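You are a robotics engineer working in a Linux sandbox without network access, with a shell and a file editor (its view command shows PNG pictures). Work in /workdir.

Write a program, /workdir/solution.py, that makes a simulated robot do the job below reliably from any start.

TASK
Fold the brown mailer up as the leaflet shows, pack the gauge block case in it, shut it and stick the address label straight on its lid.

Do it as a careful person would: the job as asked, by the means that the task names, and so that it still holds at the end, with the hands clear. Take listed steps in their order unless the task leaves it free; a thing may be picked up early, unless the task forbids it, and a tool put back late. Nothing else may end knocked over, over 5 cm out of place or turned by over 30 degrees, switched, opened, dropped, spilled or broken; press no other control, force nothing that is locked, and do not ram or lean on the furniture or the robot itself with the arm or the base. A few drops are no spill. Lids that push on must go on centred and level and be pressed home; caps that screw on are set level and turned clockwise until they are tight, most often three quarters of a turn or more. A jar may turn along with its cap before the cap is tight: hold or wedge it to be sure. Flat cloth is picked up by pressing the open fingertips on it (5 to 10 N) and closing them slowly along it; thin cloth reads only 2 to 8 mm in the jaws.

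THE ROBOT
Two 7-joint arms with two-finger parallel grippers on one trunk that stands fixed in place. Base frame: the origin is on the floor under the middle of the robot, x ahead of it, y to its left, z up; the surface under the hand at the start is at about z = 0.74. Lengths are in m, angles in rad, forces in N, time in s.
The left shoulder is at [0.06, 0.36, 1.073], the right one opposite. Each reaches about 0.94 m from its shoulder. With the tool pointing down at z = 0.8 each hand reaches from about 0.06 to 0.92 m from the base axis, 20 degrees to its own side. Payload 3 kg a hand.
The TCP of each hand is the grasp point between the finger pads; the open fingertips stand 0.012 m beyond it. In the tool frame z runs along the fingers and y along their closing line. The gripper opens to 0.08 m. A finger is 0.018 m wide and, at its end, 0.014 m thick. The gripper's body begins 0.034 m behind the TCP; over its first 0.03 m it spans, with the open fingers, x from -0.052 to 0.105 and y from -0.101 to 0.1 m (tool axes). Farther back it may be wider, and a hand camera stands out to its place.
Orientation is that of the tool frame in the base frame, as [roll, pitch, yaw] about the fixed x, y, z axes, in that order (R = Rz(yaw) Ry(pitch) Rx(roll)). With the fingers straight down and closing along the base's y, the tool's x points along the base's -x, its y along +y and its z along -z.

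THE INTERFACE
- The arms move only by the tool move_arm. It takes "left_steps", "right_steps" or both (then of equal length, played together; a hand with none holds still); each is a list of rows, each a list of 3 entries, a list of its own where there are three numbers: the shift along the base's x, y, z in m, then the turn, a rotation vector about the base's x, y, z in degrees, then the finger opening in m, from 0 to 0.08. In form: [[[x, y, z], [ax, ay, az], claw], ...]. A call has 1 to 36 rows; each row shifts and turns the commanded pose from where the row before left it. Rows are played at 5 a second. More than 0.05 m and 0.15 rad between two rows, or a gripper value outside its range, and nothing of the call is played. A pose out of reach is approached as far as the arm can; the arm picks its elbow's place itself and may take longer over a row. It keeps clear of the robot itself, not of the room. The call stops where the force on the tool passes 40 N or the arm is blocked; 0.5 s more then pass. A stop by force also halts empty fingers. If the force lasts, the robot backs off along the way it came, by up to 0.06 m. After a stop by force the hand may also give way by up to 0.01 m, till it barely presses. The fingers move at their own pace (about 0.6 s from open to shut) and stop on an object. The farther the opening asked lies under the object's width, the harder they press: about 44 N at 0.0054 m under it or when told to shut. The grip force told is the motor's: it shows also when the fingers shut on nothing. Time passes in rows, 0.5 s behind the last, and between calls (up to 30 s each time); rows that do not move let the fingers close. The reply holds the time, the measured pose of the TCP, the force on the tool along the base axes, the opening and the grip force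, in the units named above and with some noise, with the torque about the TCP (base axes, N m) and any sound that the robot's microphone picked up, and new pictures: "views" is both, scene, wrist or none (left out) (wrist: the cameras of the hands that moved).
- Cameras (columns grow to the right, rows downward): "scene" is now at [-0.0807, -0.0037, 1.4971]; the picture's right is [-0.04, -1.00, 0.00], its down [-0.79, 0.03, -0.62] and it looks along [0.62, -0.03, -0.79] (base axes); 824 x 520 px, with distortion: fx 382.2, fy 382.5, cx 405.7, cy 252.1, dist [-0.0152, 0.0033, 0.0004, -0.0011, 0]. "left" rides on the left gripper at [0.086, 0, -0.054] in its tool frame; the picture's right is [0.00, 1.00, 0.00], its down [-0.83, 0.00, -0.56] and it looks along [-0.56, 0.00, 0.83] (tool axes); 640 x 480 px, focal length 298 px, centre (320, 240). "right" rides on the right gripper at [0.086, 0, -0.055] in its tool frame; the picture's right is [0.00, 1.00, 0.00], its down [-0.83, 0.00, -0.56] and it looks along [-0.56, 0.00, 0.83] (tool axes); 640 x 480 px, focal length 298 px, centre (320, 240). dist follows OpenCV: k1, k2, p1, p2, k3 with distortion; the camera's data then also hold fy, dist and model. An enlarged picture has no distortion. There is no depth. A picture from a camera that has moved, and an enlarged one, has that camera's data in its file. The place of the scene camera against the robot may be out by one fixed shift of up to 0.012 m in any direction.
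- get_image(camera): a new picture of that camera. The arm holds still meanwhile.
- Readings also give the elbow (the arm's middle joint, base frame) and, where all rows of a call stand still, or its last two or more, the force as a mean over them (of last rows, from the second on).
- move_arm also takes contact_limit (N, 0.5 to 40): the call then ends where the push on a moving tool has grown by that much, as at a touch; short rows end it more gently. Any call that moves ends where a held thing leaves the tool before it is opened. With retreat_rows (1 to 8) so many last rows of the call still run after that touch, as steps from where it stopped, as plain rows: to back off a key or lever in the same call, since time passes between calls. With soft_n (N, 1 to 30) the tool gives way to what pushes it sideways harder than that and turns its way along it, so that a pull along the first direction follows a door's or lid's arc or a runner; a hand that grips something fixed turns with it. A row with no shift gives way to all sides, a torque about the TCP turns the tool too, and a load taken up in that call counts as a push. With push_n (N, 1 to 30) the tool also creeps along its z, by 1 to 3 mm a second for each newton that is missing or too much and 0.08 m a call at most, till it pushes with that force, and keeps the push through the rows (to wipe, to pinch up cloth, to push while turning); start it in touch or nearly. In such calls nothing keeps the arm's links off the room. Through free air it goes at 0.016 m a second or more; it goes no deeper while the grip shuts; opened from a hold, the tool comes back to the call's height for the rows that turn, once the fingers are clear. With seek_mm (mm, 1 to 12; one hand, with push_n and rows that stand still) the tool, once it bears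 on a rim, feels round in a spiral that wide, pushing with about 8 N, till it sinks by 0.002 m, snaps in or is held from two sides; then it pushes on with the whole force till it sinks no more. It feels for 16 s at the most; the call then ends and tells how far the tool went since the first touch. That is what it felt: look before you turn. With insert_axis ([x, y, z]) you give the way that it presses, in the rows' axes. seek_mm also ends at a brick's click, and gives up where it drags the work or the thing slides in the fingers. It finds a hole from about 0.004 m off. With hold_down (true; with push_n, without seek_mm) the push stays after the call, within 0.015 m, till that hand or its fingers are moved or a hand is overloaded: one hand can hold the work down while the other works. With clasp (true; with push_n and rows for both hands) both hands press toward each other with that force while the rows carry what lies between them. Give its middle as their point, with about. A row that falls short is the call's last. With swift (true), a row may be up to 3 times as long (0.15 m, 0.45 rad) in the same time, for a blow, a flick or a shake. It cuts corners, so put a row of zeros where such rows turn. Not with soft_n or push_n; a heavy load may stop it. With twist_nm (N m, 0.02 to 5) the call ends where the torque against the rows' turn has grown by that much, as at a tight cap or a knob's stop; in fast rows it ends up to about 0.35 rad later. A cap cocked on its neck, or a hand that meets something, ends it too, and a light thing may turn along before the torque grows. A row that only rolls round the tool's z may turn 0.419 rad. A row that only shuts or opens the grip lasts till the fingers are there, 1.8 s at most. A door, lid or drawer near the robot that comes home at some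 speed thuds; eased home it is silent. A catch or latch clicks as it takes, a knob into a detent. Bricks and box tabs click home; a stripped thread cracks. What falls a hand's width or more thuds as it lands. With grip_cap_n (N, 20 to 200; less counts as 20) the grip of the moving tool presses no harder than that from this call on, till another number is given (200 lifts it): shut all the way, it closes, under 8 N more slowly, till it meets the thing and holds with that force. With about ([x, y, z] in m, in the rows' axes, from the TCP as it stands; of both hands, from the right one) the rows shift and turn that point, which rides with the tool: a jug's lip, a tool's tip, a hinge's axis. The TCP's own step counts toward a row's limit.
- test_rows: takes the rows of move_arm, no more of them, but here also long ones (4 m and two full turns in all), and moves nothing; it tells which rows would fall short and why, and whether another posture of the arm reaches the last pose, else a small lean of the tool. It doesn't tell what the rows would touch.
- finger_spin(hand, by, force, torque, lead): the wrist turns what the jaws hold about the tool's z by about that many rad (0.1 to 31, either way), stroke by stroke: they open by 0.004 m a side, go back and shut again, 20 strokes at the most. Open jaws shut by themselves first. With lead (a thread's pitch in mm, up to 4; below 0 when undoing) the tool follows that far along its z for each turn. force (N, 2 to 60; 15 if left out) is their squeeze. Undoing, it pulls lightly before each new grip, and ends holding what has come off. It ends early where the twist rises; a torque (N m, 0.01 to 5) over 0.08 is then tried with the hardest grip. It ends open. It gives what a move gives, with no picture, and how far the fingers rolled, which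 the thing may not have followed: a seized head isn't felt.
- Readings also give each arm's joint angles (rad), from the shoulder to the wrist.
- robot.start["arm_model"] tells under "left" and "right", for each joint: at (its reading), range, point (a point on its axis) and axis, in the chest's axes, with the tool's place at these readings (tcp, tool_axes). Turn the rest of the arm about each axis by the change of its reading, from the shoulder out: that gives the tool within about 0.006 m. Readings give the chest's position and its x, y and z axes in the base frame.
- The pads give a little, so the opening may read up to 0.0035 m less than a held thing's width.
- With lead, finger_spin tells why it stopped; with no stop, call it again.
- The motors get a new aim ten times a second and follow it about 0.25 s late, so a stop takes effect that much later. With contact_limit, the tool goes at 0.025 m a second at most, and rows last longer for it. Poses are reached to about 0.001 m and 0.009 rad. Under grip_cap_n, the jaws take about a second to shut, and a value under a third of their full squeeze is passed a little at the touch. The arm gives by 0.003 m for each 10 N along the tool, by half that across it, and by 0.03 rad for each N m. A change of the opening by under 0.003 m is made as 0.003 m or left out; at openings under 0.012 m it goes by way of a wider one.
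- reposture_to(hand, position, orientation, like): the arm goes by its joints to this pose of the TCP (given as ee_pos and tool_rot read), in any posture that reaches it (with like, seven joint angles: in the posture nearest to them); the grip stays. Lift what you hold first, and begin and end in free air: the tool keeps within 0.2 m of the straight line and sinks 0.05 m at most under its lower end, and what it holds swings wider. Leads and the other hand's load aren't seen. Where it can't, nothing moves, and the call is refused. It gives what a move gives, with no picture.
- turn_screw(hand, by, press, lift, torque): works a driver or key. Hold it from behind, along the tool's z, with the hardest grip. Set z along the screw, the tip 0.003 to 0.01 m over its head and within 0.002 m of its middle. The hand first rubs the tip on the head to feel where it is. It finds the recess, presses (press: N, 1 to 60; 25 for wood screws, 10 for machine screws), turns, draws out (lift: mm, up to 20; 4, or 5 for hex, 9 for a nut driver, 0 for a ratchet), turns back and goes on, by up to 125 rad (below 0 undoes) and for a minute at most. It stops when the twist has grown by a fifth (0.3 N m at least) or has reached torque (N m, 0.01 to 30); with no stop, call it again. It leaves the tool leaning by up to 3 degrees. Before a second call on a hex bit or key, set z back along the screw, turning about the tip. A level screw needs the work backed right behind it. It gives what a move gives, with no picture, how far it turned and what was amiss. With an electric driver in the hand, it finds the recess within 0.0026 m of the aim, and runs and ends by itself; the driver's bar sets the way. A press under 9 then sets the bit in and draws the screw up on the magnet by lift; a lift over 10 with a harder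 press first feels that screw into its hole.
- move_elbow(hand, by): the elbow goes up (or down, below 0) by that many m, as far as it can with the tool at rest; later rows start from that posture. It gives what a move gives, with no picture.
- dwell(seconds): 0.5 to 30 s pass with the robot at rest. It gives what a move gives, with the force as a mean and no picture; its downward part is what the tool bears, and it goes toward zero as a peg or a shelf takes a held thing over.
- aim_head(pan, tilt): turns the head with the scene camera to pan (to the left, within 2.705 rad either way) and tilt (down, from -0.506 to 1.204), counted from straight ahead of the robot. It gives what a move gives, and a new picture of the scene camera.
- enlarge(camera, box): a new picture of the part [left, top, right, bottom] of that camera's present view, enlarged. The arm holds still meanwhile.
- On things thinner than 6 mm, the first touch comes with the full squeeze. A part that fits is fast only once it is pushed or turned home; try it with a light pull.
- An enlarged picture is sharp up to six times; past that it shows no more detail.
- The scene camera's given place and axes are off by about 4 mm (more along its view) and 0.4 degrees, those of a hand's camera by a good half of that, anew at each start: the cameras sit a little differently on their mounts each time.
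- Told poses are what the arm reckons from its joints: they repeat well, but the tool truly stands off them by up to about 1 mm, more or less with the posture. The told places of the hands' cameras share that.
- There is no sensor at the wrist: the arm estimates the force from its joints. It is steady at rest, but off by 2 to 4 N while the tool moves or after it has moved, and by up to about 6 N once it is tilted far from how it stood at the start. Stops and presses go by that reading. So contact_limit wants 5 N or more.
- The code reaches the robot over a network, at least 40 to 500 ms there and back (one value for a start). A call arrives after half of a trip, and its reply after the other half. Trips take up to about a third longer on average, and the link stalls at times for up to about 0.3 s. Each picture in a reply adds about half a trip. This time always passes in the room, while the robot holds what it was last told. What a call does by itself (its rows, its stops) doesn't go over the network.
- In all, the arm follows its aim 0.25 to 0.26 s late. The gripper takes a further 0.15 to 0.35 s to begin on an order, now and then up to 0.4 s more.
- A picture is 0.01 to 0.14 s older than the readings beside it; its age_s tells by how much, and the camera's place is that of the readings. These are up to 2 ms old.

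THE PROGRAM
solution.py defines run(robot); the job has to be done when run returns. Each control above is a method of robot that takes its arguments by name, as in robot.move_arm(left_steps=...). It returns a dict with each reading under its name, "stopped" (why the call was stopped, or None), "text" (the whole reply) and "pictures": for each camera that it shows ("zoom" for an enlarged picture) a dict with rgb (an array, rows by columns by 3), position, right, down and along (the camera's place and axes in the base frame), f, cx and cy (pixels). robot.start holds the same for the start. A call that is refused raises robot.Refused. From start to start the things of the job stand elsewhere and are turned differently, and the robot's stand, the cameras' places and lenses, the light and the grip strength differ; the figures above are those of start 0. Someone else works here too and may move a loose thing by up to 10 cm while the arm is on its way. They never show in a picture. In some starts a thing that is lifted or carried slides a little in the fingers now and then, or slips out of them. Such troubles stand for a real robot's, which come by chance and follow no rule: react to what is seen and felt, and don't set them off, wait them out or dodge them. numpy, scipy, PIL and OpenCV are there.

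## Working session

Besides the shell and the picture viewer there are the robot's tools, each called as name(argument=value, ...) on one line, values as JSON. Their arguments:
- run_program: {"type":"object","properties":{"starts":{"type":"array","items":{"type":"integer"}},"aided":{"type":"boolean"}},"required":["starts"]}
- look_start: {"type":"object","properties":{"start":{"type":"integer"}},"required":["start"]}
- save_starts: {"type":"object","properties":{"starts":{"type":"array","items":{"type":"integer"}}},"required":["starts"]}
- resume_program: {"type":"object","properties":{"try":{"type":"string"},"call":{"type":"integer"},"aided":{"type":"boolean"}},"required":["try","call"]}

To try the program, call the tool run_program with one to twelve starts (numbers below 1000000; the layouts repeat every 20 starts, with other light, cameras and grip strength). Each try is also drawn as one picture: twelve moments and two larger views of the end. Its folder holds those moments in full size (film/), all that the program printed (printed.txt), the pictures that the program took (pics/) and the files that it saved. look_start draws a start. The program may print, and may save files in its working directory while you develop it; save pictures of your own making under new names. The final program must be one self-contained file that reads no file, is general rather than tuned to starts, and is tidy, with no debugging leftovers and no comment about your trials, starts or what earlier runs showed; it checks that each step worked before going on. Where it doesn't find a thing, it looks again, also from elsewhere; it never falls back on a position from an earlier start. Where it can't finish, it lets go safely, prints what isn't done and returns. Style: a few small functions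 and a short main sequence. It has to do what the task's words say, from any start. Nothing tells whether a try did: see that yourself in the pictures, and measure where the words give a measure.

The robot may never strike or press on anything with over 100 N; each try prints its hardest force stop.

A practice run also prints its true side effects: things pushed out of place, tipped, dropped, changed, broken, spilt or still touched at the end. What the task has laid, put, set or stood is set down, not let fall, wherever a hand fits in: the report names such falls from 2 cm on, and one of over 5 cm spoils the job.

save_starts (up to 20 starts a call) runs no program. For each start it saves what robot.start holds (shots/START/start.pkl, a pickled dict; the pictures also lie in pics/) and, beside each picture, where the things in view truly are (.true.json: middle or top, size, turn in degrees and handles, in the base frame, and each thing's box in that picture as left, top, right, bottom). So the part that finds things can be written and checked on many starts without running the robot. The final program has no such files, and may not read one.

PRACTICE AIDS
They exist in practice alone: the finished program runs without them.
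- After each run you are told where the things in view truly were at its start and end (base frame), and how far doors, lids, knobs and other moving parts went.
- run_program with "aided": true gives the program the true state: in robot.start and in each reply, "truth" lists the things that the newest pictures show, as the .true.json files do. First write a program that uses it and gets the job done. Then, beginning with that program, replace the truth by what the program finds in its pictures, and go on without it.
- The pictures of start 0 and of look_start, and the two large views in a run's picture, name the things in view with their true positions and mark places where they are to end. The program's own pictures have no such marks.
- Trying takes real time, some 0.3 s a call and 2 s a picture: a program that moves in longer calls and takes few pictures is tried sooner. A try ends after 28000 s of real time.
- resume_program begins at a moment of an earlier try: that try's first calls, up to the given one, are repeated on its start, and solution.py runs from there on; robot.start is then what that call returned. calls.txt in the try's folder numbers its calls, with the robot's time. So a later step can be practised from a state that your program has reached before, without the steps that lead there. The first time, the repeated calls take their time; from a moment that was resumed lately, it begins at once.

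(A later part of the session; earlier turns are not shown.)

View /workdir/dev/m.png

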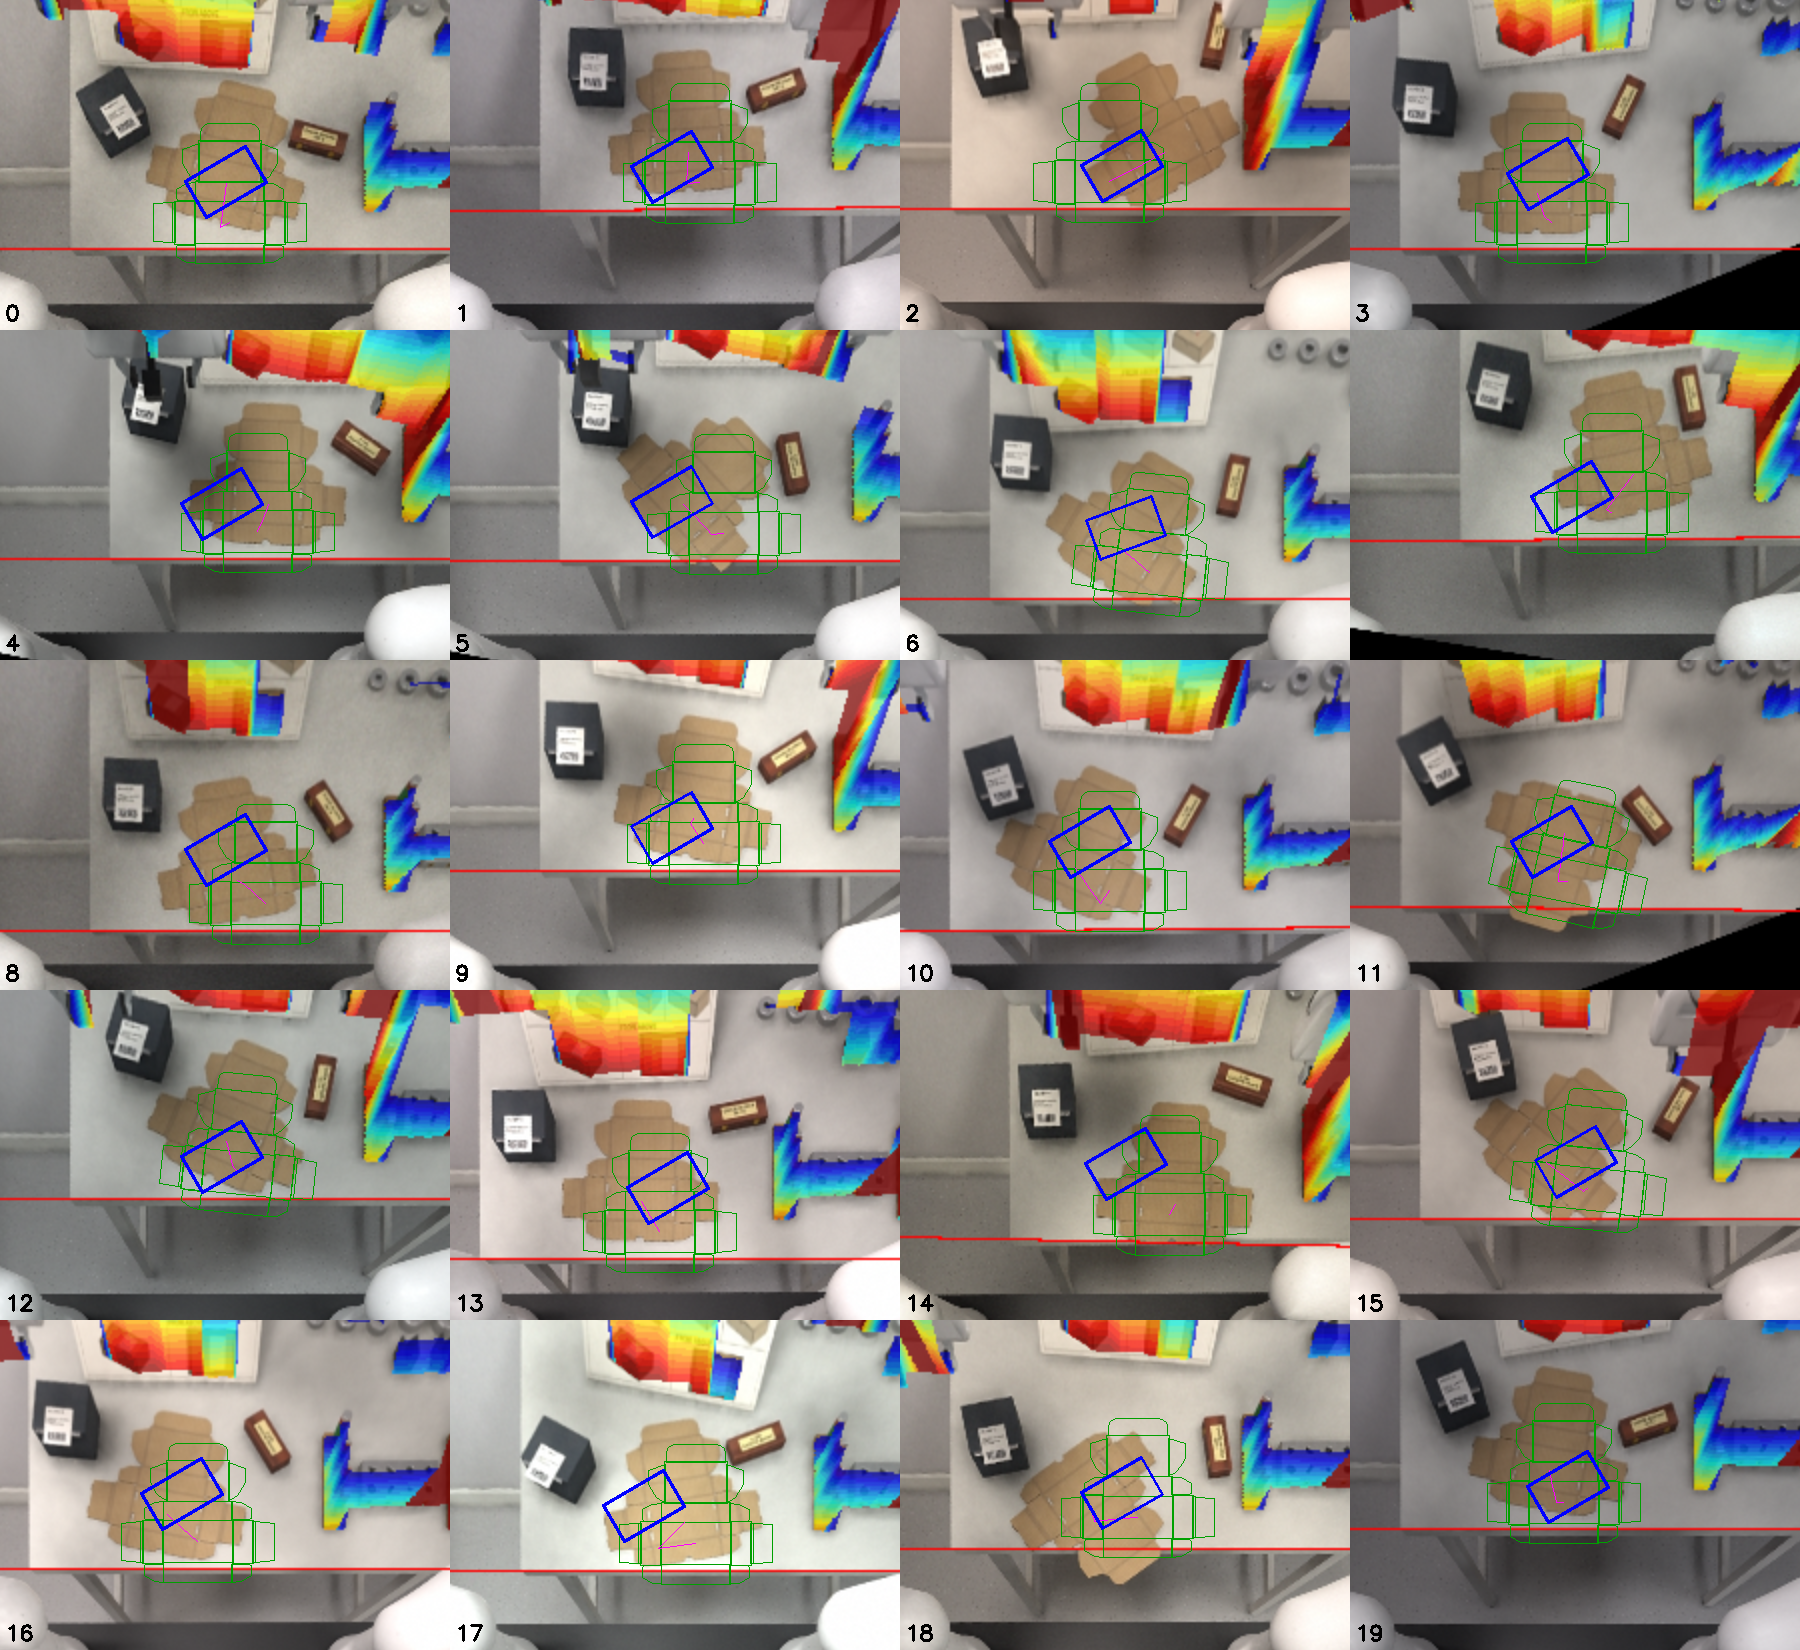

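```bash
cd /workdir && ls && wc -l src/*.py dev/*.py && cat src/00_head.py src/10_model.py
```

```text
__pycache__
dev
pics
runs
shots
solution.py
src
start0
   104 src/00_head.py
    77 src/10_model.py
   196 src/20_arms.py
   124 src/30_eyes.py
    70 src/35_room.py
   110 src/40_fold.py
   126 src/45_job.py
   177 src/50_steps.py
    90 src/55_place.py
    78 src/60_pack.py
    15 dev/arm.py
    15 dev/ev1.py
    19 dev/f1.py
    33 dev/fake.py
    94 dev/geo.py
    17 dev/hand.py
    23 dev/layouts.py
    13 dev/list.py
    13 dev/list2.py
    19 dev/mont.py
   223 dev/old_lib.py
   258 dev/old_steps.py
    96 dev/overlay.py
    27 dev/packopt.py
     8 dev/packopt2.py
    25 dev/rect.py
     6 dev/state.py
    11 dev/tmp.py
    24 dev/v1.py
    26 dev/v2.py
    19 dev/v3.py
  2136 total
"""Folds the brown mailer, packs the gauge block case in it, shuts it and labels it.

Lengths are in mm, heights count from the table top and angles are in degrees. Hand paths are
given in the frame of the thing worked on. The mailer's frame sits in the middle of its floor,
with x to its right (side +1) and y toward its lid.
"""
from collections import namedtuple
from functools import partial

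import cv2
import numpy as np
from scipy.optimize import least_squares
from scipy.spatial.transform import Rotation

TABLE_TOP = np.array([0, 0, 0.74])
LEFT, RIGHT = -1, 1
HANDS = {LEFT: "left", RIGHT: "right"}
UP = np.array([0.0, 0.0, 1.0])
FINGERTIP, FINGER_WIDTH, FINGER_THICKNESS = 12, 18, 13.8
HOVER = 260


class Trouble(Exception):
    """A step did not go as planned."""


# ---------------------------------------------------------------- geometry

def to_mm(position):
    return (np.array(position) - TABLE_TOP) * 1000


def turn(axis, angle):
    return Rotation.from_euler(axis, angle, degrees=True)


def heading(angle):
    return np.array([np.cos(np.radians(angle)), np.sin(np.radians(angle)), 0.0])


def sweep(start, stop, step):
    """Values from start to stop, both included, at most step apart."""
    return np.linspace(start, stop, int(np.ceil(abs(stop - start) / step)) + 1)


def grid(*axes):
    return np.stack(np.meshgrid(*axes, indexing="ij"), -1).reshape(-1, len(axes)).astype(float)


class Pose(namedtuple("Pose", "p R opening", defaults=(None,))):
    """A hand's TCP, orientation and opening (None leaves the opening as it is)."""

    def moved(self, x=0, y=0, z=0):
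        return self._replace(p=self.p + [x, y, z])

    def backed(self, distance):
        return self._replace(p=self.p - self.R.apply([0, 0, distance]))

    def raised(self, height):
        return self.moved(z=max(0, height - self.p[2]))

    def opened(self, opening):
        return self._replace(opening=opening)


class Frame:
    """Where a thing stands on the table."""

    def __init__(self, x=0.0, y=0.0, yaw=0.0):
        self.origin, self.yaw, self.R = np.array([x, y, 0.0]), yaw, turn("z", yaw)

    def point(self, p):
        return np.asarray(p, float) @ self.R.as_matrix().T + self.origin

    def local(self, p):
        return (np.asarray(p, float) - self.origin) @ self.R.as_matrix()

    def pose(self, pose):
        return Pose(self.point(pose.p), self.R * pose.R, pose.opening)


def tool(camera, toward=0, lean=0):
    """Fingers down, the hand's camera out along one heading, the hand leaning toward another."""
    return Rotation.from_rotvec(np.radians(lean) * heading(toward + 90)) * turn("z", camera) * turn("x", 180)


def mirror(side, angle):
    """A heading given for the right side, as it is on this side."""
    return angle if side == RIGHT else 180 - angle


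def tip_at(point, R, opening=0, offset=(0, 0)):
    """The pose with the fingertips' middle, or a spot offset from it in tool axes, at this point."""
    return Pose(np.array(point, float) - R.apply([*offset, FINGERTIP]), R, opening)


def against(point, normal, R, opening=0, finger=0, depth=0):
    """The pose in which the fingertips (or finger -1 or 1 alone) lie against a surface at this point."""
    m = R.inv().apply(normal)
    half = FINGER_THICKNESS / 2 if finger else FINGER_THICKNESS + opening / 2
    gap = FINGER_WIDTH / 2 * abs(m[0]) + half * abs(m[1]) + max(0, depth * m[2])
    return tip_at(point + gap * normal, R, opening, (0, finger * (opening + FINGER_THICKNESS) / 2))


# ---------------------------------------------------------------- shapes

CARD = 2.8
Panel = namedtuple("Panel", "parent hinge axis outline")


def both_sides(half):
    return half + [(-x, y) for x, y in half[::-1]]


def both_ends(half):
    return half + [(x, -y) for x, y in half[::-1]]


def mailer_panels():
    """The blank's panels, each hinged on an earlier one; a fold of 0 is flat, 90 is square."""
    panels = {
        "floor": Panel(None, (0, 0), (1, 0), both_sides([(87, -52.5), (87, 52.5)])),
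        "front": Panel("floor", (0, -52.5), (-1, 0), both_sides([(12, -101.6), (86, -101.6), (86, -52.5)])),
        "back": Panel("floor", (0, 52.5), (1, 0), both_sides([(86, 52.5), (86, 102.4)])),
        "lid": Panel("back", (0, 101.3), (1, 0), both_sides([(78, 101.3), (78, 204.7)])),
        "tuck": Panel("lid", (0, 203.3), (1, 0), both_sides(
            [(73, 203.3), (73, 226), (70.2, 236.6), (62.4, 244.6), (51.5, 247.4)])),
    }
    ear = [(85, 55.6), (130, 55.6), (134.3, 59.6), (134.3, 84), (109, 98.8), (85, 100.2)]
    for side, name in HANDS.items():
        for part, parent, hinge, outline in (
                ("back ear", "back", 85, ear),
                ("front ear", "front", 85, [(x, -y) for x, y in ear]),
                ("wall", "floor", 88, both_ends([(88, 54.3), (138.7, 54.3)])),
                ("rim", f"{name} wall", 137.3, both_ends([(137.3, 50.5), (144, 50.5)])),
                ("liner", f"{name} rim", 144, both_ends([(144, 50.3), (192.4, 47.2)])),
                ("wing", "lid", 77, [(77, 104.7), (84, 106), (91, 110), (98, 116), (105, 124.5), (111.5, 135),
                                     (118, 148), (118, 183.8), (77, 197.8)])):
            panels[f"{name} {part}"] = Panel(parent, (side * hinge, 0), (0, -side), [(side * x, y) for x, y in outline])
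    return panels


PANELS = mailer_panels()


def slab(outline, bottom, top):
    """Corners of a flat piece: [corner, face, xyz]."""
    return np.array([[(x, y, bottom), (x, y, top)] for x, y in outline], float)


def block(length, width, bottom, top):
    return slab(both_sides([(length / 2, -width / 2), (length / 2, width / 2)]), bottom, top)


def mailer_shape(folds):
    """The mailer's slabs, with its creases folded by these angles."""
    placed = {None: (np.eye(3), np.zeros(3))}
    for name, panel in PANELS.items():
        bend = Rotation.from_rotvec(np.radians(folds.get(name, 0)) * np.array([*panel.axis, 0])).as_matrix()
        hinge = np.array([*panel.hinge, CARD / 2])
        matrix, shift = placed[panel.parent]
        placed[name] = matrix @ bend, matrix @ (hinge - bend @ hinge) + shift
    return {name: slab(panel.outline, 0, CARD) @ placed[name][0].T + placed[name][1] for name, panel in PANELS.items()}


CASE = block(135, 52, 0, 24)
FEEDER_TOP = 75
FEEDER = block(120, 118, 0, FEEDER_TOP) + [0, 43, 0]
LABEL = block(60, 80, FEEDER_TOP, FEEDER_TOP + 0.3)


def hand_hulls(opening):
    """Convex parts of a gripper with its camera and wrist, in the tool frame."""
    reach = opening / 2
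    fingers = [np.r_[grid([-9, 9], [s * reach, s * (reach + 14)], [12]),
                     grid([-10, 10], [s * (reach + 10), s * (reach + 26)], [-34])] for s in HANDS]
    body = np.r_[grid([-15, 15], [-92, 92], [-34]), grid([-24, 24], [-101, 101], [-48, -100])]
    camera = np.array([(x, y, z) for x, z in ((76, -62), (94, -49), (112, -73), (94, -86), (30, -100)) for y in (-20, 20)])
    return fingers + [body, camera, grid([-52, 30], [-18, 18], [-45, -90]), grid([-45, 45], [-45, 45], [-105, -260])]
```

```bash
cd /workdir && cat src/20_arms.py src/30_eyes.py
```

```text
# ---------------------------------------------------------------- moving

class Link:
    """The robot, its latest readings and its two hands."""

    def __init__(self, robot):
        self.robot, self.state, self.clicks = robot, robot.start, 0
        self.hands = {side: Hand(self, side) for side in HANDS}

    def call(self, control, **arguments):
        try:
            self.state = {**self.state, **getattr(self.robot, control)(**arguments)}
        except self.robot.Refused as refusal:
            raise Trouble(f"{control} was refused: {refusal}") from None
        self.clicks += sum(line.count("click") for line in self.state["text"].splitlines() if "heard" in line)
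        return self.state

    def wait(self, seconds):
        self.call("dwell", seconds=seconds)

    def play(self, paths, step=40, **options):
        """Moves the hands together through their poses, by at most step mm a row."""
        rows = {hand: hand.rows(poses, step) for hand, poses in paths.items()}
        length = max(map(len, rows.values()))
        for hand, own in rows.items():
            own += [[[0, 0, 0], [0, 0, 0], own[-1][2]]] * (length - len(own))
        try:
            for first in range(0, length, 36):
                reply = self.call("move_arm", **{f"{hand.name}_steps": own[first:first + 36] for hand, own in rows.items()},
                                  **options)
                hitch = [line for line in reply["text"].splitlines() if any(w in line for w in ("reach", "meet", "short"))]
                if reply["stopped"] or hitch:
                    raise Trouble(reply["stopped"] or hitch[0])
        except Trouble:
            self.wait(1)
            for hand in self.hands.values():
                hand.aim = hand.measured().opened(hand.aim.opening)
            raise


class Hand:
    """One arm. Its poses are given in the frame that it was last prepared for."""

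    def __init__(self, link, side):
        self.link, self.side, self.name = link, side, HANDS[side]
        self.model = link.robot.start["arm_model"][self.name]
        self.frame, self.aim = Frame(), self.measured()

    def reading(self, name):
        return np.array(self.link.state[f"{self.name}_{name}"])

    def measured(self):
        return Pose(to_mm(self.reading("ee_pos")), Rotation.from_euler("xyz", self.reading("tool_rot")),
                    1000 * float(self.reading("gripper_width")))

    def force(self):
        return self.frame.R.inv().apply(self.reading("contact_force"))

    @property
    def here(self):
        return Pose(self.frame.local(self.aim.p), self.frame.R.inv() * self.aim.R)

    def between(self, start, end, step, swing):
        """Poses from start to end; the hand spins the way round that its wrist allows."""
        def lean_and_spin(R):
            z = R.apply(UP)
            axis = np.cross(-UP, z)
            lean = axis / max(np.linalg.norm(axis), 1e-9) * np.arctan2(np.linalg.norm(axis), -z[2])
            x = (Rotation.from_rotvec(-lean) * R).apply([1, 0, 0])
            lowest = np.radians(60) * self.side
            return np.r_[lean, (np.arctan2(x[1], x[0]) - lowest) % (2 * np.pi) + lowest]

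        first = lean_and_spin(start.R)
        change = lean_and_spin(end.R) - first
        count = max(np.linalg.norm(end.p - start.p) / step, (np.linalg.norm(change[:3]) + abs(change[3])) / swing)
        for share in sweep(0, 1, 1 / max(count - 1e-3, 1))[1:]:
            *lean, spin = first + share * change
            yield Pose(start.p + share * (end.p - start.p), Rotation.from_rotvec(lean) * tool(np.degrees(spin)), end.opening)

    def rows(self, poses, step):
        rows = []
        for target in poses:
            for pose in self.between(self.aim, self.frame.pose(target), step, 0.12):
                opening = float(min(self.aim.opening if pose.opening is None else pose.opening, 80))
                rows.append([((pose.p - self.aim.p) / 1000).tolist(),
                             (pose.R * self.aim.R.inv()).as_rotvec(degrees=True).tolist(), opening / 1000])
                self.aim = pose.opened(opening)
        return rows

    def go(self, *poses, step=40, **options):
        self.link.play({self: poses}, step, **options)

    def jaws(self, opening, rows=2, **options):
        self.go(*[self.here.opened(opening)] * rows, **options)

    def chain(self, angles):
        """For each set of joint angles: TCP and joint places (m, base frame), tool axes and Jacobian."""
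        matrix, shift = np.tile(np.eye(3), (len(angles), 1, 1)), np.tile(self.link.state["chest position"], (len(angles), 1))
        joints, axes = [], []
        for angle, at, point, axis in zip(angles.T, self.model["at"], self.model["point"], self.model["axis"]):
            joints.append(matrix @ point + shift)
            axes.append(matrix @ axis)
            matrix = matrix @ Rotation.from_rotvec(np.outer(angle - at, axis)).as_matrix()
            shift = joints[-1] - matrix @ point
        tcp, joints, axes = matrix @ self.model["tcp"] + shift, np.stack(joints, 1), np.stack(axes, 1)
        jacobian = np.concatenate([np.cross(axes, tcp[:, None] - joints), axes], 2).transpose(0, 2, 1)
        return tcp, joints, matrix @ np.transpose(self.model["tool_axes"]), jacobian

    def steer(self, angles, pose, damping=1e-5):
        """One step toward the pose, as the arm would take it, and how easy the posture is (1 is ample)."""
        tcp, joints, axes, jacobian = self.chain(angles)
        miss = np.c_[pose.p / 1000 + TABLE_TOP - tcp, (pose.R * Rotation.from_matrix(axes).inv()).as_rotvec()]
        square = jacobian @ jacobian.transpose(0, 2, 1)
        change = (jacobian.transpose(0, 2, 1) @ np.linalg.solve(square + damping * np.eye(6), miss[..., None]))[..., 0]
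        low, high = np.transpose(self.model["range"])
        ease = np.min([np.minimum(angles - low, high - angles).min(1) / 0.3,
                       np.sqrt(np.linalg.eigvalsh(square)[:, 0].clip(0)) / 0.07,
                       (-self.side * joints[:, 3, 1] - 0.2) / 0.15, (joints[:, 3, 2] - 1.0) / 0.1,
                       (3.0 - angles[:, 3]) / 0.3, 2 - np.linalg.norm(miss, axis=1) / 0.003], axis=0)
        return angles + change / np.maximum(1, np.abs(change).max(1, keepdims=True) / 0.3), ease

    def posture(self, frame, path):
        """The joint angles at the path's start from which it is followed most easily, and that ease."""
        path = [frame.pose(pose) for pose in path]
        angles = np.array([[-0.2 - 1.2 * out, 0.3 + 1.2 * out, 0.4 + 1.2 * out, 2.4, -1.5 * out, 1, spin]
                           for out in sweep(0, 1, 0.125) for spin in (-2.8, -1.5, 0, 1.4)])
        for damping in [1e-3] * 18 + [1e-5] * 7:
            angles, ease = self.steer(angles, path[0], damping)
        first = angles
        for start, end in zip(path, path[1:]):
            for pose in self.between(start, end, 20, 0.08):
                angles, now = self.steer(self.steer(angles, pose)[0], pose)
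                ease = np.minimum(ease, now)
        best = np.argmax(np.minimum(ease, 1.2) - 0.01 * np.abs(first - self.reading("joint angles")).sum(1))
        return first[best], ease[best]

    def prepare(self, frame, path, out=0):
        """Brings the hand high over the path's start (and out to its side), ready to follow the path."""
        self.rise()
        self.frame = frame
        hover = path[0].raised(HOVER).moved(x=self.side * out)
        angles, _ = self.posture(frame, [hover, path[0].raised(HOVER), *path])
        self.jaws(path[0].opening, 1)
        goal = frame.pose(hover)
        self.link.call("reposture_to", hand=self.name, position=(goal.p / 1000 + TABLE_TOP).tolist(),
                       orientation=goal.R.as_euler("xyz").tolist(), like=angles.tolist())
        self.aim = self.measured().opened(path[0].opening)

    def rise(self):
        if self.aim.p[2] < HOVER - 5:
            self.go(self.here.raised(HOVER), step=30)

    def descend(self, pose):
        self.go(pose.raised(self.here.p[2]), pose)

    def reach(self, pose):
        """Comes down and then in along the fingers."""
        self.descend(pose.backed(60))
        self.go(pose, step=15)

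    def press(self, pose, force, drag=(0, 0)):
        """Holds down what the fingertips just touch in this pose, pulling it sideways with drag (N)."""
        self.descend(pose.moved(z=4))
        self.go(pose.moved(z=2), step=1)
        free = self.force()
        self.go(pose.moved(z=-3), step=1)
        for _ in range(4):
            excess = self.force() - free - [-drag[0], -drag[1], force]
            if abs(excess[2]) < 2:
                return
            self.go(self.here.moved(*np.clip(0.28 * excess, -4, 4)), step=1)
        if excess[2] < -force / 2:
            raise Trouble("there is nothing under the fingers")

    def feel_table(self, pose):
        """By how much the table lies above the fingertips in this pose; -2 beyond its edge."""
        self.descend(pose.moved(z=5))
        self.go(pose.moved(z=3), step=1)
        free = self.force()
        self.go(pose.moved(z=-3), step=0.7)
        return self.measured().p[2] - pose.p[2] if (self.force() - free)[2] > 3 else -2

    def pinch(self, pose, sink):
        """Takes an upright piece of card and leans on it a little."""
        self.reach(pose)
        self.jaws(0)
        if not 0.5 < self.measured().opening < 8:
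            raise Trouble("the card is not between the fingers")
        self.go(self.here.moved(z=-sink), step=1)

    def let_go(self, sink):
        self.go(self.here.moved(z=sink))
        self.jaws(30)
        self.go(self.here.backed(60), step=15)


# ---------------------------------------------------------------- seeing

def sample(image, pixels, outside=0.0):
    """The image's values at these places, interpolated."""
    flat = (pixels.reshape(-1, 2) - 0.5).astype(np.float32)
    rows = np.resize(flat, (-(-len(flat) // 1000), 1000, 2))
    values = cv2.remap(image, rows, None, cv2.INTER_LINEAR, borderValue=outside)
    return values.reshape(-1)[:len(flat)].reshape(pixels.shape[:-1])


def ramp(value, low, high):
    return np.clip((value - low) / (high - low), 0, 1)


class View:
    """A picture, the camera that took it and what its colours look like."""

    def __init__(self, camera, picture, errors):
        self.camera, self.picture, self.errors = camera, picture, errors
        self.eye = to_mm(picture["position"])
        self.axes = np.array([picture["right"], picture["down"], picture["along"]])
        colour = np.log(cv2.GaussianBlur(picture["rgb"].astype(np.float32), (0, 0), 0.8) + 8)
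        grey = (np.ptp(colour, axis=2) < 0.25) & (colour[..., 1] > np.percentile(colour[..., 1], 30))
        red, green, blue = np.moveaxis(colour - np.median(colour[grey], axis=0), 2, 0)
        self.light, self.warm = green, red - blue
        self.card = ramp(self.warm, 0.2, 0.35) * ramp(red - green, 0.5, 0.4)
        self.maroon = ramp(red - green, 0.35, 0.5) * ramp(green - blue, -0.05, 0.05)
        self.yellow = ramp(green - blue, 0.1, 0.2) * ramp(green, -0.3, -0.1)
        self.dark, self.white = ramp(green, -0.5, -0.8), ramp(green, -0.4, -0.1) * ramp(self.warm, 0.25, 0.15)
        self.pale = blue - 0.5 * red
        self.hidden = np.zeros(green.shape, np.float32)

    def project(self, points, error=None):
        """Pixels of these points; error is the camera's shift and turn on its mount."""
        error = self.errors[self.camera] if error is None else error
        axes = Rotation.from_rotvec(np.radians(error[3:])).as_matrix() @ self.axes
        rays = (points - self.eye) @ axes.T - error[:3]
        flat = rays[..., :2] / np.maximum(rays[..., 2:], 5)
        k1, k2 = self.picture.get("dist", (0, 0))[:2]
        radius = np.minimum((flat ** 2).sum(-1, keepdims=True), 4)
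        return flat * (1 + k1 * radius + k2 * radius ** 2) * self.picture["f"] + [self.picture["cx"], self.picture["cy"]]

    def cover(self, outlines):
        """Mask of the convex hulls of these sets of pixels."""
        mask = np.zeros(self.hidden.shape, np.float32)
        for pixels in outlines:
            corners = np.round((np.clip(pixels.reshape(-1, 2), -1e5, 1e5) - 0.5) * 8).astype(np.int32)
            cv2.fillConvexPoly(mask, cv2.convexHull(corners), 1.0, shift=3)
        return mask

    def contour(self, slabs):
        """Places on the silhouette of projected slabs: corner, next corner, face, pixel, outward normal."""
        corners = np.concatenate(slabs)
        starts = np.cumsum([0] + [len(s) for s in slabs])
        follower = np.concatenate([np.roll(np.arange(a, b), -1) for a, b in zip(starts, starts[1:])])
        edges = np.stack([corners[follower] - corners] * 2, 2)
        counts = np.minimum(np.linalg.norm(edges[:, 0, 0], axis=1) / 5, 40).astype(int)
        index = np.repeat(np.arange(len(corners)), counts)
        share = np.concatenate([(np.arange(n) + 1) / (n + 1) for n in counts])
        pixels = corners[index][:, :, None] + share[:, None, None, None] * edges[index]
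        normals = edges[index][..., ::-1] * [[1, -1], [-1, 1]]
        normals /= np.linalg.norm(normals, axis=-1, keepdims=True) + 1e-9
        outermost = ((pixels - pixels[:, ::-1]) * normals).sum(-1) >= 0
        bare = sample(self.cover(slabs), pixels + 2.5 * normals, 1.0) < 0.2
        at, face, side = np.nonzero(outermost & bare & (sample(self.hidden, pixels, 1.0) == 0))
        return index[at], follower[index[at]], face, pixels[at, face, side], normals[at, face, side]

    def edge_offsets(self, pixels, normals, reach, contrast):
        """How far out along each normal the contrast rises most; nan where there is no edge."""
        steps = np.arange(-reach - 1, reach + 1.1, 0.5)
        profile = sample(contrast, pixels[:, None] + steps[:, None] * normals[:, None], np.nan)
        rise = np.nan_to_num(profile[:, 4:] - profile[:, :-4])
        steps = steps[2:-2]
        best = np.argmax((rise * np.exp(-0.7 * (steps / reach) ** 2))[:, 1:-1], axis=1) + 1
        before, peak, after = (rise[np.arange(len(best)), best + k] for k in (-1, 0, 1))
        between = np.clip(0.25 * (after - before) / np.maximum(2 * peak - before - after, 1e-6), -0.5, 0.5)
        return np.where(peak > 0.06, steps[best] + between, np.nan)


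def match(views, predict, guess, spread, reaches=(8, 4, 2.5), contrast=lambda view: view.pale):
    """Adjusts guess until the silhouettes predict(guess), one per view, lie on the edges seen.

    Returns the result and the share of the silhouette that then lies on an edge.
    """
    values = guess = np.array(guess, float)
    for reach in reaches:
        seen = []
        for view, slabs in zip(views, predict(values)):
            first, second, face, pixels, normals = view.contour(slabs)
            offsets = view.edge_offsets(pixels, normals, reach, contrast(view))
            seen.append((first, second, face, pixels + offsets[:, None] * normals))

        def distances(values):
            parts = []
            for slabs, (first, second, face, pixels) in zip(predict(values), seen):
                corners = np.concatenate(slabs)
                edge, away = corners[second, face] - corners[first, face], pixels - corners[first, face]
                parts.append((edge[:, 0] * away[:, 1] - edge[:, 1] * away[:, 0]) / np.linalg.norm(edge, axis=1))
            return np.concatenate(parts)

        def misfit(step):
            off = np.nan_to_num(distances(guess + step * spread)) / (reach / 4)
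            return np.r_[0.5 * np.sign(off) * np.sqrt(np.log1p(off ** 2)), step]

        values = guess + least_squares(misfit, (values - guess) / spread, method="lm", diff_step=1e-4,
                                       xtol=1e-4, ftol=1e-4).x * spread
    close = np.abs(distances(values)) < 1.5
    return values, close.sum() / (len(close) + 10)


def search(views, marks, places, yaws):
    """The place and yaw at which the marks, (colour, points of the thing), best meet their colours."""
    best = (-1, None)
    for yaw in yaws:
        score = 0
        for colour, points in marks:
            spots = turn("z", yaw).apply(points) + np.c_[places, np.zeros(len(places))][:, None]
            for view in views:
                score += sample(getattr(view, colour), view.project(spots)).mean(1) / len(marks) / len(views)
        if score.max() > best[0]:
            best = score.max(), np.r_[places[score.argmax()], yaw]
    return best[1], best[0]
```

```bash
cd /workdir && cat src/35_room.py src/40_fold.py src/45_job.py
```

```text
class Room:
    """The table's front edge and how high things stand on it."""

    CELL, CORNER, SIZE = 5, np.array([0, -750]), (200, 280)

    def __init__(self, scene, known):
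        """The heights leave out the known slabs."""
        self.edge, self.slant = self.front_edge(scene)
        things = (scene.light < -0.85) | (scene.card + scene.maroon > 0.6)
        things &= cv2.dilate(scene.cover(map(scene.project, known)), np.ones((9, 9))) == 0
        things = cv2.morphologyEx(np.float32(things), cv2.MORPH_OPEN, np.ones((2, 2)))
        things = cv2.morphologyEx(things, cv2.MORPH_CLOSE, np.ones((int(scene.picture["f"] / 9),) * 2))
        cells = grid(*map(np.arange, self.SIZE)) * self.CELL + self.CORNER
        standing, heights = self.behind_edge(cells) > 25, np.zeros(len(cells))
        for z in range(0, 260, 10):
            standing &= sample(things, scene.project(np.c_[cells, np.full(len(cells), z)])) > 0.5
            heights += 10 * standing
        self.heights = heights.reshape(self.SIZE)

    @staticmethod
    def front_edge(scene):
        """The farthest straight line at which the light steps up: its x at y = 0, and its change with y."""
        xs, ys, slants = np.arange(150.0, 520, 2), sweep(-500, 200, 8), sweep(-0.15, 0.15, 0.01)
        spots = grid(xs, slants, ys)
        light = sample(scene.light, scene.project(np.c_[spots[:, 0] + spots[:, 1] * spots[:, 2], spots[:, 2], 0 * spots[:, 0]]))
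        light = light.reshape(len(xs), len(slants), len(ys))
        rise = np.percentile(light[4:] - light[:-4], 40, axis=2)
        lines = np.flatnonzero(rise.max(1) > 0.06)
        if not len(lines):
            raise Trouble("the table's edge is not to be seen")
        rise[:max(lines[-1] - 5, 0)] = 0
        row, column = np.unravel_index(rise.argmax(), rise.shape)
        return xs[row + 2], slants[column]

    def behind_edge(self, points):
        return points[..., 0] - self.edge - self.slant * points[..., 1]

    def clearance(self, slabs):
        """A function telling how far points, placed by rows of (x, y, yaw), stay from the things and these slabs."""
        heights = np.float32(self.heights)
        for points in slabs:
            points = points.reshape(-1, 3)
            corners = np.int32(np.round((points[:, 1::-1] - self.CORNER[::-1]) / self.CELL))
            heights = np.maximum(heights, cv2.fillConvexPoly(0 * heights, cv2.convexHull(corners), points[:, 2].max()))
        levels = np.array([cv2.distanceTransform(np.uint8(heights <= z), cv2.DIST_L2, 3).clip(0, 20) -
                           cv2.distanceTransform(np.uint8(heights > z), cv2.DIST_L2, 3) for z in range(0, 280, 10)])

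        def measure(points, places):
            places = np.array(places, float)[..., None, :]
            spots = (points[:, 0] + 1j * points[:, 1]) * np.exp(1j * np.radians(places[..., 2]))
            row, column = (np.int32(np.round((part + places[..., k] - self.CORNER[k]) / self.CELL)).clip(0, self.SIZE[k] - 1)
                           for k, part in enumerate((spots.real, spots.imag)))
            return self.CELL * levels[np.int32((points[:, 2] - 5) // 10).clip(0, len(levels) - 1), row, column].min(-1)

        return measure


def underside(parts):
    """A thinned-out cloud of the lowest points of these convex parts."""
    parts = [part.reshape(-1, 3) for part in parts]
    points = np.concatenate([(share * part[:, None] + (1 - share) * part).reshape(-1, 3)
                             for part in parts for share in (0, 0.17, 0.33, 0.5)])
    points = points[np.argsort(points[:, 2])]
    return points[np.unique(np.round(points[:, :2] / 14), axis=0, return_index=True)[1]]


def hand_parts(poses):
    return [pose.R.apply(hull) + pose.p for pose in poses for hull in hand_hulls(pose.opening)]


# ---------------------------------------------------------------- hand poses on the mailer

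def holding(x, y, R, opening, z=CARD):
    """The lowest edge of the fingertips on this spot."""
    return tip_at((x, y, z), R, opening, (-FINGER_WIDTH / 2 * np.sign(np.round(R.as_matrix()[2, 0], 2)), 0))


def on_flap(side):
    return holding(side * 160, 0, tool(mirror(side, 0), mirror(side, 0), 27), 60)


def arc(hinge, radius, angle):
    """Distance from the mailer's middle and height of a spot on a panel hinged to the floor."""
    return hinge + radius * np.cos(np.radians(angle)), CARD / 2 + radius * np.sin(np.radians(angle))


def at_front(distance, z, x):
    """The shut fingers' face toward the front wall."""
    return tip_at((x, -distance, z), tool(180), 0, (0, FINGER_THICKNESS))


def at_side(side, distance, z):
    """The inner of the open fingers with its face toward a side wall."""
    return tip_at((side * distance, -24, z), tool(270), 48, (0, side * (FINGER_THICKNESS + 24)))


def on_front(side, angle):
    """The open fingers astride the front wall, the hand leaning out to its side."""
    stand = turn("x", 90 - angle)
    return Pose(stand.apply([side * 52, 0, 36]) + [0, -52.5, CARD / 2], stand * tool(mirror(side, 0), mirror(side, 0), 28), 30)


def under_lid(angle):
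    """The fingers' sides under the far edge of the lid, which rises with the back wall."""
    y, z = arc(52.5, 194.5, angle)
    pose = tip_at((10, y + 1, z), tool(90, 90, np.interp(angle, [30, 90], [0, 35])), 60, (-9.5, 0))
    return pose.backed(-np.interp(angle, [12, 20, 60, 98], [30, 30, 22, 18]))


def behind_back(angle, radius):
    y, z = arc(52.5, radius, angle)
    normal = turn("x", angle).apply(-UP)
    spot = np.array([np.interp(radius, [40, 170], [-15, 10]), y, z]) + CARD / 2 * normal
    return against(spot, normal, tool(90, 90, 35), 60).moved(z=-np.interp(angle, [110, 130, 156], [0, 1, 5]))


def outside_flap(side, hinge, end, angle, radius, z):
    """A spot on the outer face of an ear or wing that swings in from the front (end -1) or back, and its normal."""
    cos, sin = heading(angle)[:2]
    normal = np.array([side * sin, end * cos, 0])
    return np.array([side * (hinge[0] + radius * cos), end * (hinge[1] - radius * sin), z]) + CARD / 2 * normal, normal


def at_back_ear(side, angle):
    camera = mirror(side, np.interp(angle, [-30, 0, 45, 90, 130], [355, 330, 300, 285, 270]))
    return against(*outside_flap(side, (85, 52.5), 1, angle, 34, 26), tool(camera, camera, 33), 80, side, 10)


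def at_front_ear(side, angle):
    R = tool(270, mirror(side, np.interp(angle, [-45, 30], [290, 340])), 20)
    return against(*outside_flap(side, (85, 52.5), -1, angle, 37, 14), R)


def over_liner(side, angle):
    """The inner finger on the liner of an upright side wall, which has rolled in by this angle."""
    cos, sin = heading(angle)[:2]
    normal, rim = np.array([side * cos, 0, sin]), heading(min(angle, 90))
    radius = np.interp(angle, [15, 30, 60, 90, 115], [35, 34, 31, 35, 36])
    spot = np.array([side * (88 - 6.7 * rim[1] - radius * sin), -24, 50.7 + 6.7 * rim[0] + radius * cos])
    return against(spot + CARD / 2 * normal, normal, tool(270), 48, side)


def astride_side(side, z, opening, twist=0):
    return Pose(np.array([side * 85.3, -24, z]), tool(270 - side * twist), opening)


def at_wing(side, angle):
    camera = mirror(side, np.interp(angle, [30, 150], [360, 335]))
    return against(*outside_flap(side, (77, 53.5), 1, angle, 33, 116), tool(camera, camera, 35), 0, 0, 12)


def on_tuck(side, y):
    return Pose(np.array([side * 10, y, 174.0]), tool(mirror(side, 0), mirror(side, 0), 28), 35)


def outside_lid(lid, radius, tuck=None):
    """A spot on the outer face of the lid, or of its tuck flap, and its normal."""
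    spot, swing = np.array([0, 52.5, 50.2]), turn("x", lid)
    if tuck is not None:
        spot, swing = spot + swing.apply([0, 0, 101.7]), turn("x", lid + tuck)
    return spot + swing.apply([0, CARD / 2, radius]), swing.apply([0, 1, 0])


def over_tuck(angle):
    """The fingertips pressing on the tuck flap's edge, so that it keels over."""
    spot, normal = outside_lid(4 * min(angle / 20, 1), 43.5, angle)
    pose = tip_at(spot - CARD / 2 * normal + [10, 0, 0], tool(270, 270, np.interp(angle, [50, 128], [0, 42])))
    return pose.backed(np.interp(angle, [0, 70], [0.5, 1.4]) - np.interp(angle, [0, 15, 50, 90], [4, 6, 4, 1.5]))


def behind_lid(angle, gap=0):
    spot, normal = outside_lid(angle, np.interp(angle, [0, 40], [60, 50]))
    return tip_at(spot + gap * normal, tool(90, 90, np.interp(angle, [0, 45], [36, 14])), 50, (-9, 0))


def before_tuck(lid, angle, gap=0):
    spot, normal = outside_lid(lid, 34, angle)
    return tip_at(spot + gap * normal, tool(270, 270, 28), 40, (np.interp(lid + angle, [108, 128], [9, -9]), 0))


# ---------------------------------------------------------------- keeping track of things

ANYWHERE = grid(sweep(220, 900, 12), sweep(-500, 450, 12))
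Thing = namedtuple("Thing", "name slabs marks contrast")
GAUGE_CASE = Thing("gauge block case", [CASE], [
    ("maroon", grid([-58, -46, 46, 58], [-17, 0, 17], [24])),
    ("yellow", grid([-26, -13, 0, 13, 26], [-9, 9], [24]))], lambda view: view.pale)
WAITING_LABEL = Thing("address label", [LABEL], [
    ("white", grid([-25, 25], [-33, -16, 0, 16, 33], [FEEDER_TOP])),
    ("dark", np.r_[grid([-48, -38, 38, 48], [0, 20, 40], [FEEDER_TOP]), grid([-40, 0, 40], [48, 68, 88], [FEEDER_TOP])])],
    lambda view: -view.light)


def placed(views, slabs, place):
    return [[view.project(Frame(*place).point(s)) for s in slabs] for view in views]


def find(thing, views, places=ANYWHERE, yaws=np.arange(-180, 180, 7.5), slack=1):
    """Where the thing stands; its colours are sought in the first view, its edges in all."""
    place, _ = search(views[:1], thing.marks, places, yaws)
    place, score = search(views[:1], thing.marks, place[:2] + grid(*[sweep(-15, 15, 3)] * 2), place[2] + sweep(-8, 8, 2))
    place, share = match(views, partial(placed, views, thing.slabs), place, [10, 10, 8], (8 * slack, 6, 3), thing.contrast)
    if score < 0.7 or share < 0.4 / slack:
        raise Trouble(f"the {thing.name} is not to be seen")
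    return Frame(*place)


class Job:
    """What is known of the table, the mailer, the case and the label."""

    def __init__(self, robot):
        self.link = Link(robot)
        self.hands = self.link.hands
        self.errors = {camera: np.zeros(6) for camera in ("scene", *HANDS.values())}
        self.folds = dict.fromkeys(PANELS, 0.0)
        self.box = self.case = self.label = self.room = self.scene = None

    def shape(self):
        return mailer_shape(self.folds)

    def mailer(self):
        slabs = list(self.shape().values())
        spots = [(0.6 * s[:, 1] + 0.4 * s[:, 1].mean(0))[::max(1, len(s) // 4)] for s in slabs]
        return Thing("mailer", slabs, [("card", np.concatenate(spots))], lambda view: view.pale)

    def prepare(self, paths, out=0):
        for hand, path in paths.items():
            hand.prepare(self.box, path, out)

    def view(self, camera):
        view = View(camera, self.link.call("get_image", camera=camera)["pictures"][camera], self.errors)
        for hand in self.hands.values():
            if hand.name == camera:
                view.hidden = cv2.dilate(view.cover(map(view.project, hand_parts([hand.measured()])[:2])), np.ones((15, 15)))
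        return view

    def zoom(self, centre, radius):
        """The scene camera's enlarged picture of a ball round this centre."""
        size = np.array(self.scene.light.shape[::-1])
        half = size / size[1] * min(self.scene.picture["f"] * radius / np.linalg.norm(centre - self.scene.eye), size[1] / 2)
        middle = np.clip(self.scene.project(centre), half, size - half)
        reply = self.link.call("enlarge", camera="scene", box=np.r_[middle - half, middle + half].astype(int).tolist())
        return View("scene", reply["pictures"]["zoom"], self.errors)

    def stand_back(self, middle, spread=200):
        """Both hands go up and to their sides, their cameras looking at this place."""
        self.link.play({hand: [hand.here.raised(HOVER)] for hand in self.hands.values()}, 30)
        for side, hand in self.hands.items():
            place = [max(middle[0], 400), middle[1] - side * spread, 300]
            hand.prepare(Frame(), [Pose(np.array(place), tool(-90 * side, -90 * side, 20), 80)])

    def views(self):
        self.stand_back(self.box.point([0, 30, 0]))
        return [self.zoom(self.box.point([0, 40, 50]), 220), *map(self.view, HANDS.values())]

    def survey(self):
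        """Finds everything, and measures on the flat blank how the cameras truly sit."""
        self.stand_back([400, 0], 400)
        self.link.call("aim_head", pan=0, tilt=0.88)
        self.scene = self.view("scene")
        self.box = find(self.mailer(), [self.scene])
        middle = self.box.point([0, 50, 0])
        views = [self.zoom(middle, 220)]
        for side, hand in self.hands.items():
            parked = hand.here
            for camera in (180, -90 * side, -10 * side):
                hand.prepare(Frame(), [Pose(middle + 90 * heading(camera) + 320 * UP, tool(camera), 80)])
                views.append(self.view(hand.name))
            hand.prepare(Frame(), [parked.opened(80)])
        self.calibrate(views)
        self.case, self.label = self.locate(GAUGE_CASE), self.locate(WAITING_LABEL)
        self.room = Room(self.scene, [*map(self.box.point, self.mailer().slabs), *self.loose()])

    def calibrate(self, views):
        slabs, cameras = self.mailer().slabs, list(self.errors)

        def predict(values):
            errors = dict(zip(cameras, values[3:].reshape(-1, 6)))
            return [[view.project(Frame(*values[:3]).point(s), errors[view.camera]) for s in slabs] for view in views]

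        guess = np.r_[self.box.origin[:2], self.box.yaw, np.zeros(18)]
        spread = np.r_[20, 20, 5, np.repeat([8, 0.4, 2, 0.25, 2, 0.25], 3)]
        values, share = match(views, predict, guess, spread, (24, 12, 6, 3))
        if share < 0.7:
            raise Trouble("the pictures of the blank do not agree")
        self.box = Frame(*values[:3])
        self.errors.update(zip(cameras, values[3:].reshape(-1, 6)))

    def locate(self, thing):
        """Finds a small thing in the scene camera's whole view, then in an enlarged one."""
        self.scene = self.view("scene")
        rough, _ = search([self.scene], thing.marks, ANYWHERE, np.arange(-180, 180, 10))
        close = self.zoom(np.r_[rough[:2], thing.slabs[0][0, 1, 2]], 100)
        return find(thing, [close], rough[:2] + grid(*[sweep(-24, 24, 6)] * 2), rough[2] + sweep(-20, 20, 5))

    def loose(self):
        return [self.case.point(CASE), self.label.point(FEEDER), self.label.point(LABEL)]

    def expect(self, folds):
        self.folds.update(folds)
        self.look(list(folds))

    def look(self, changed=()):
        views = self.views()
```

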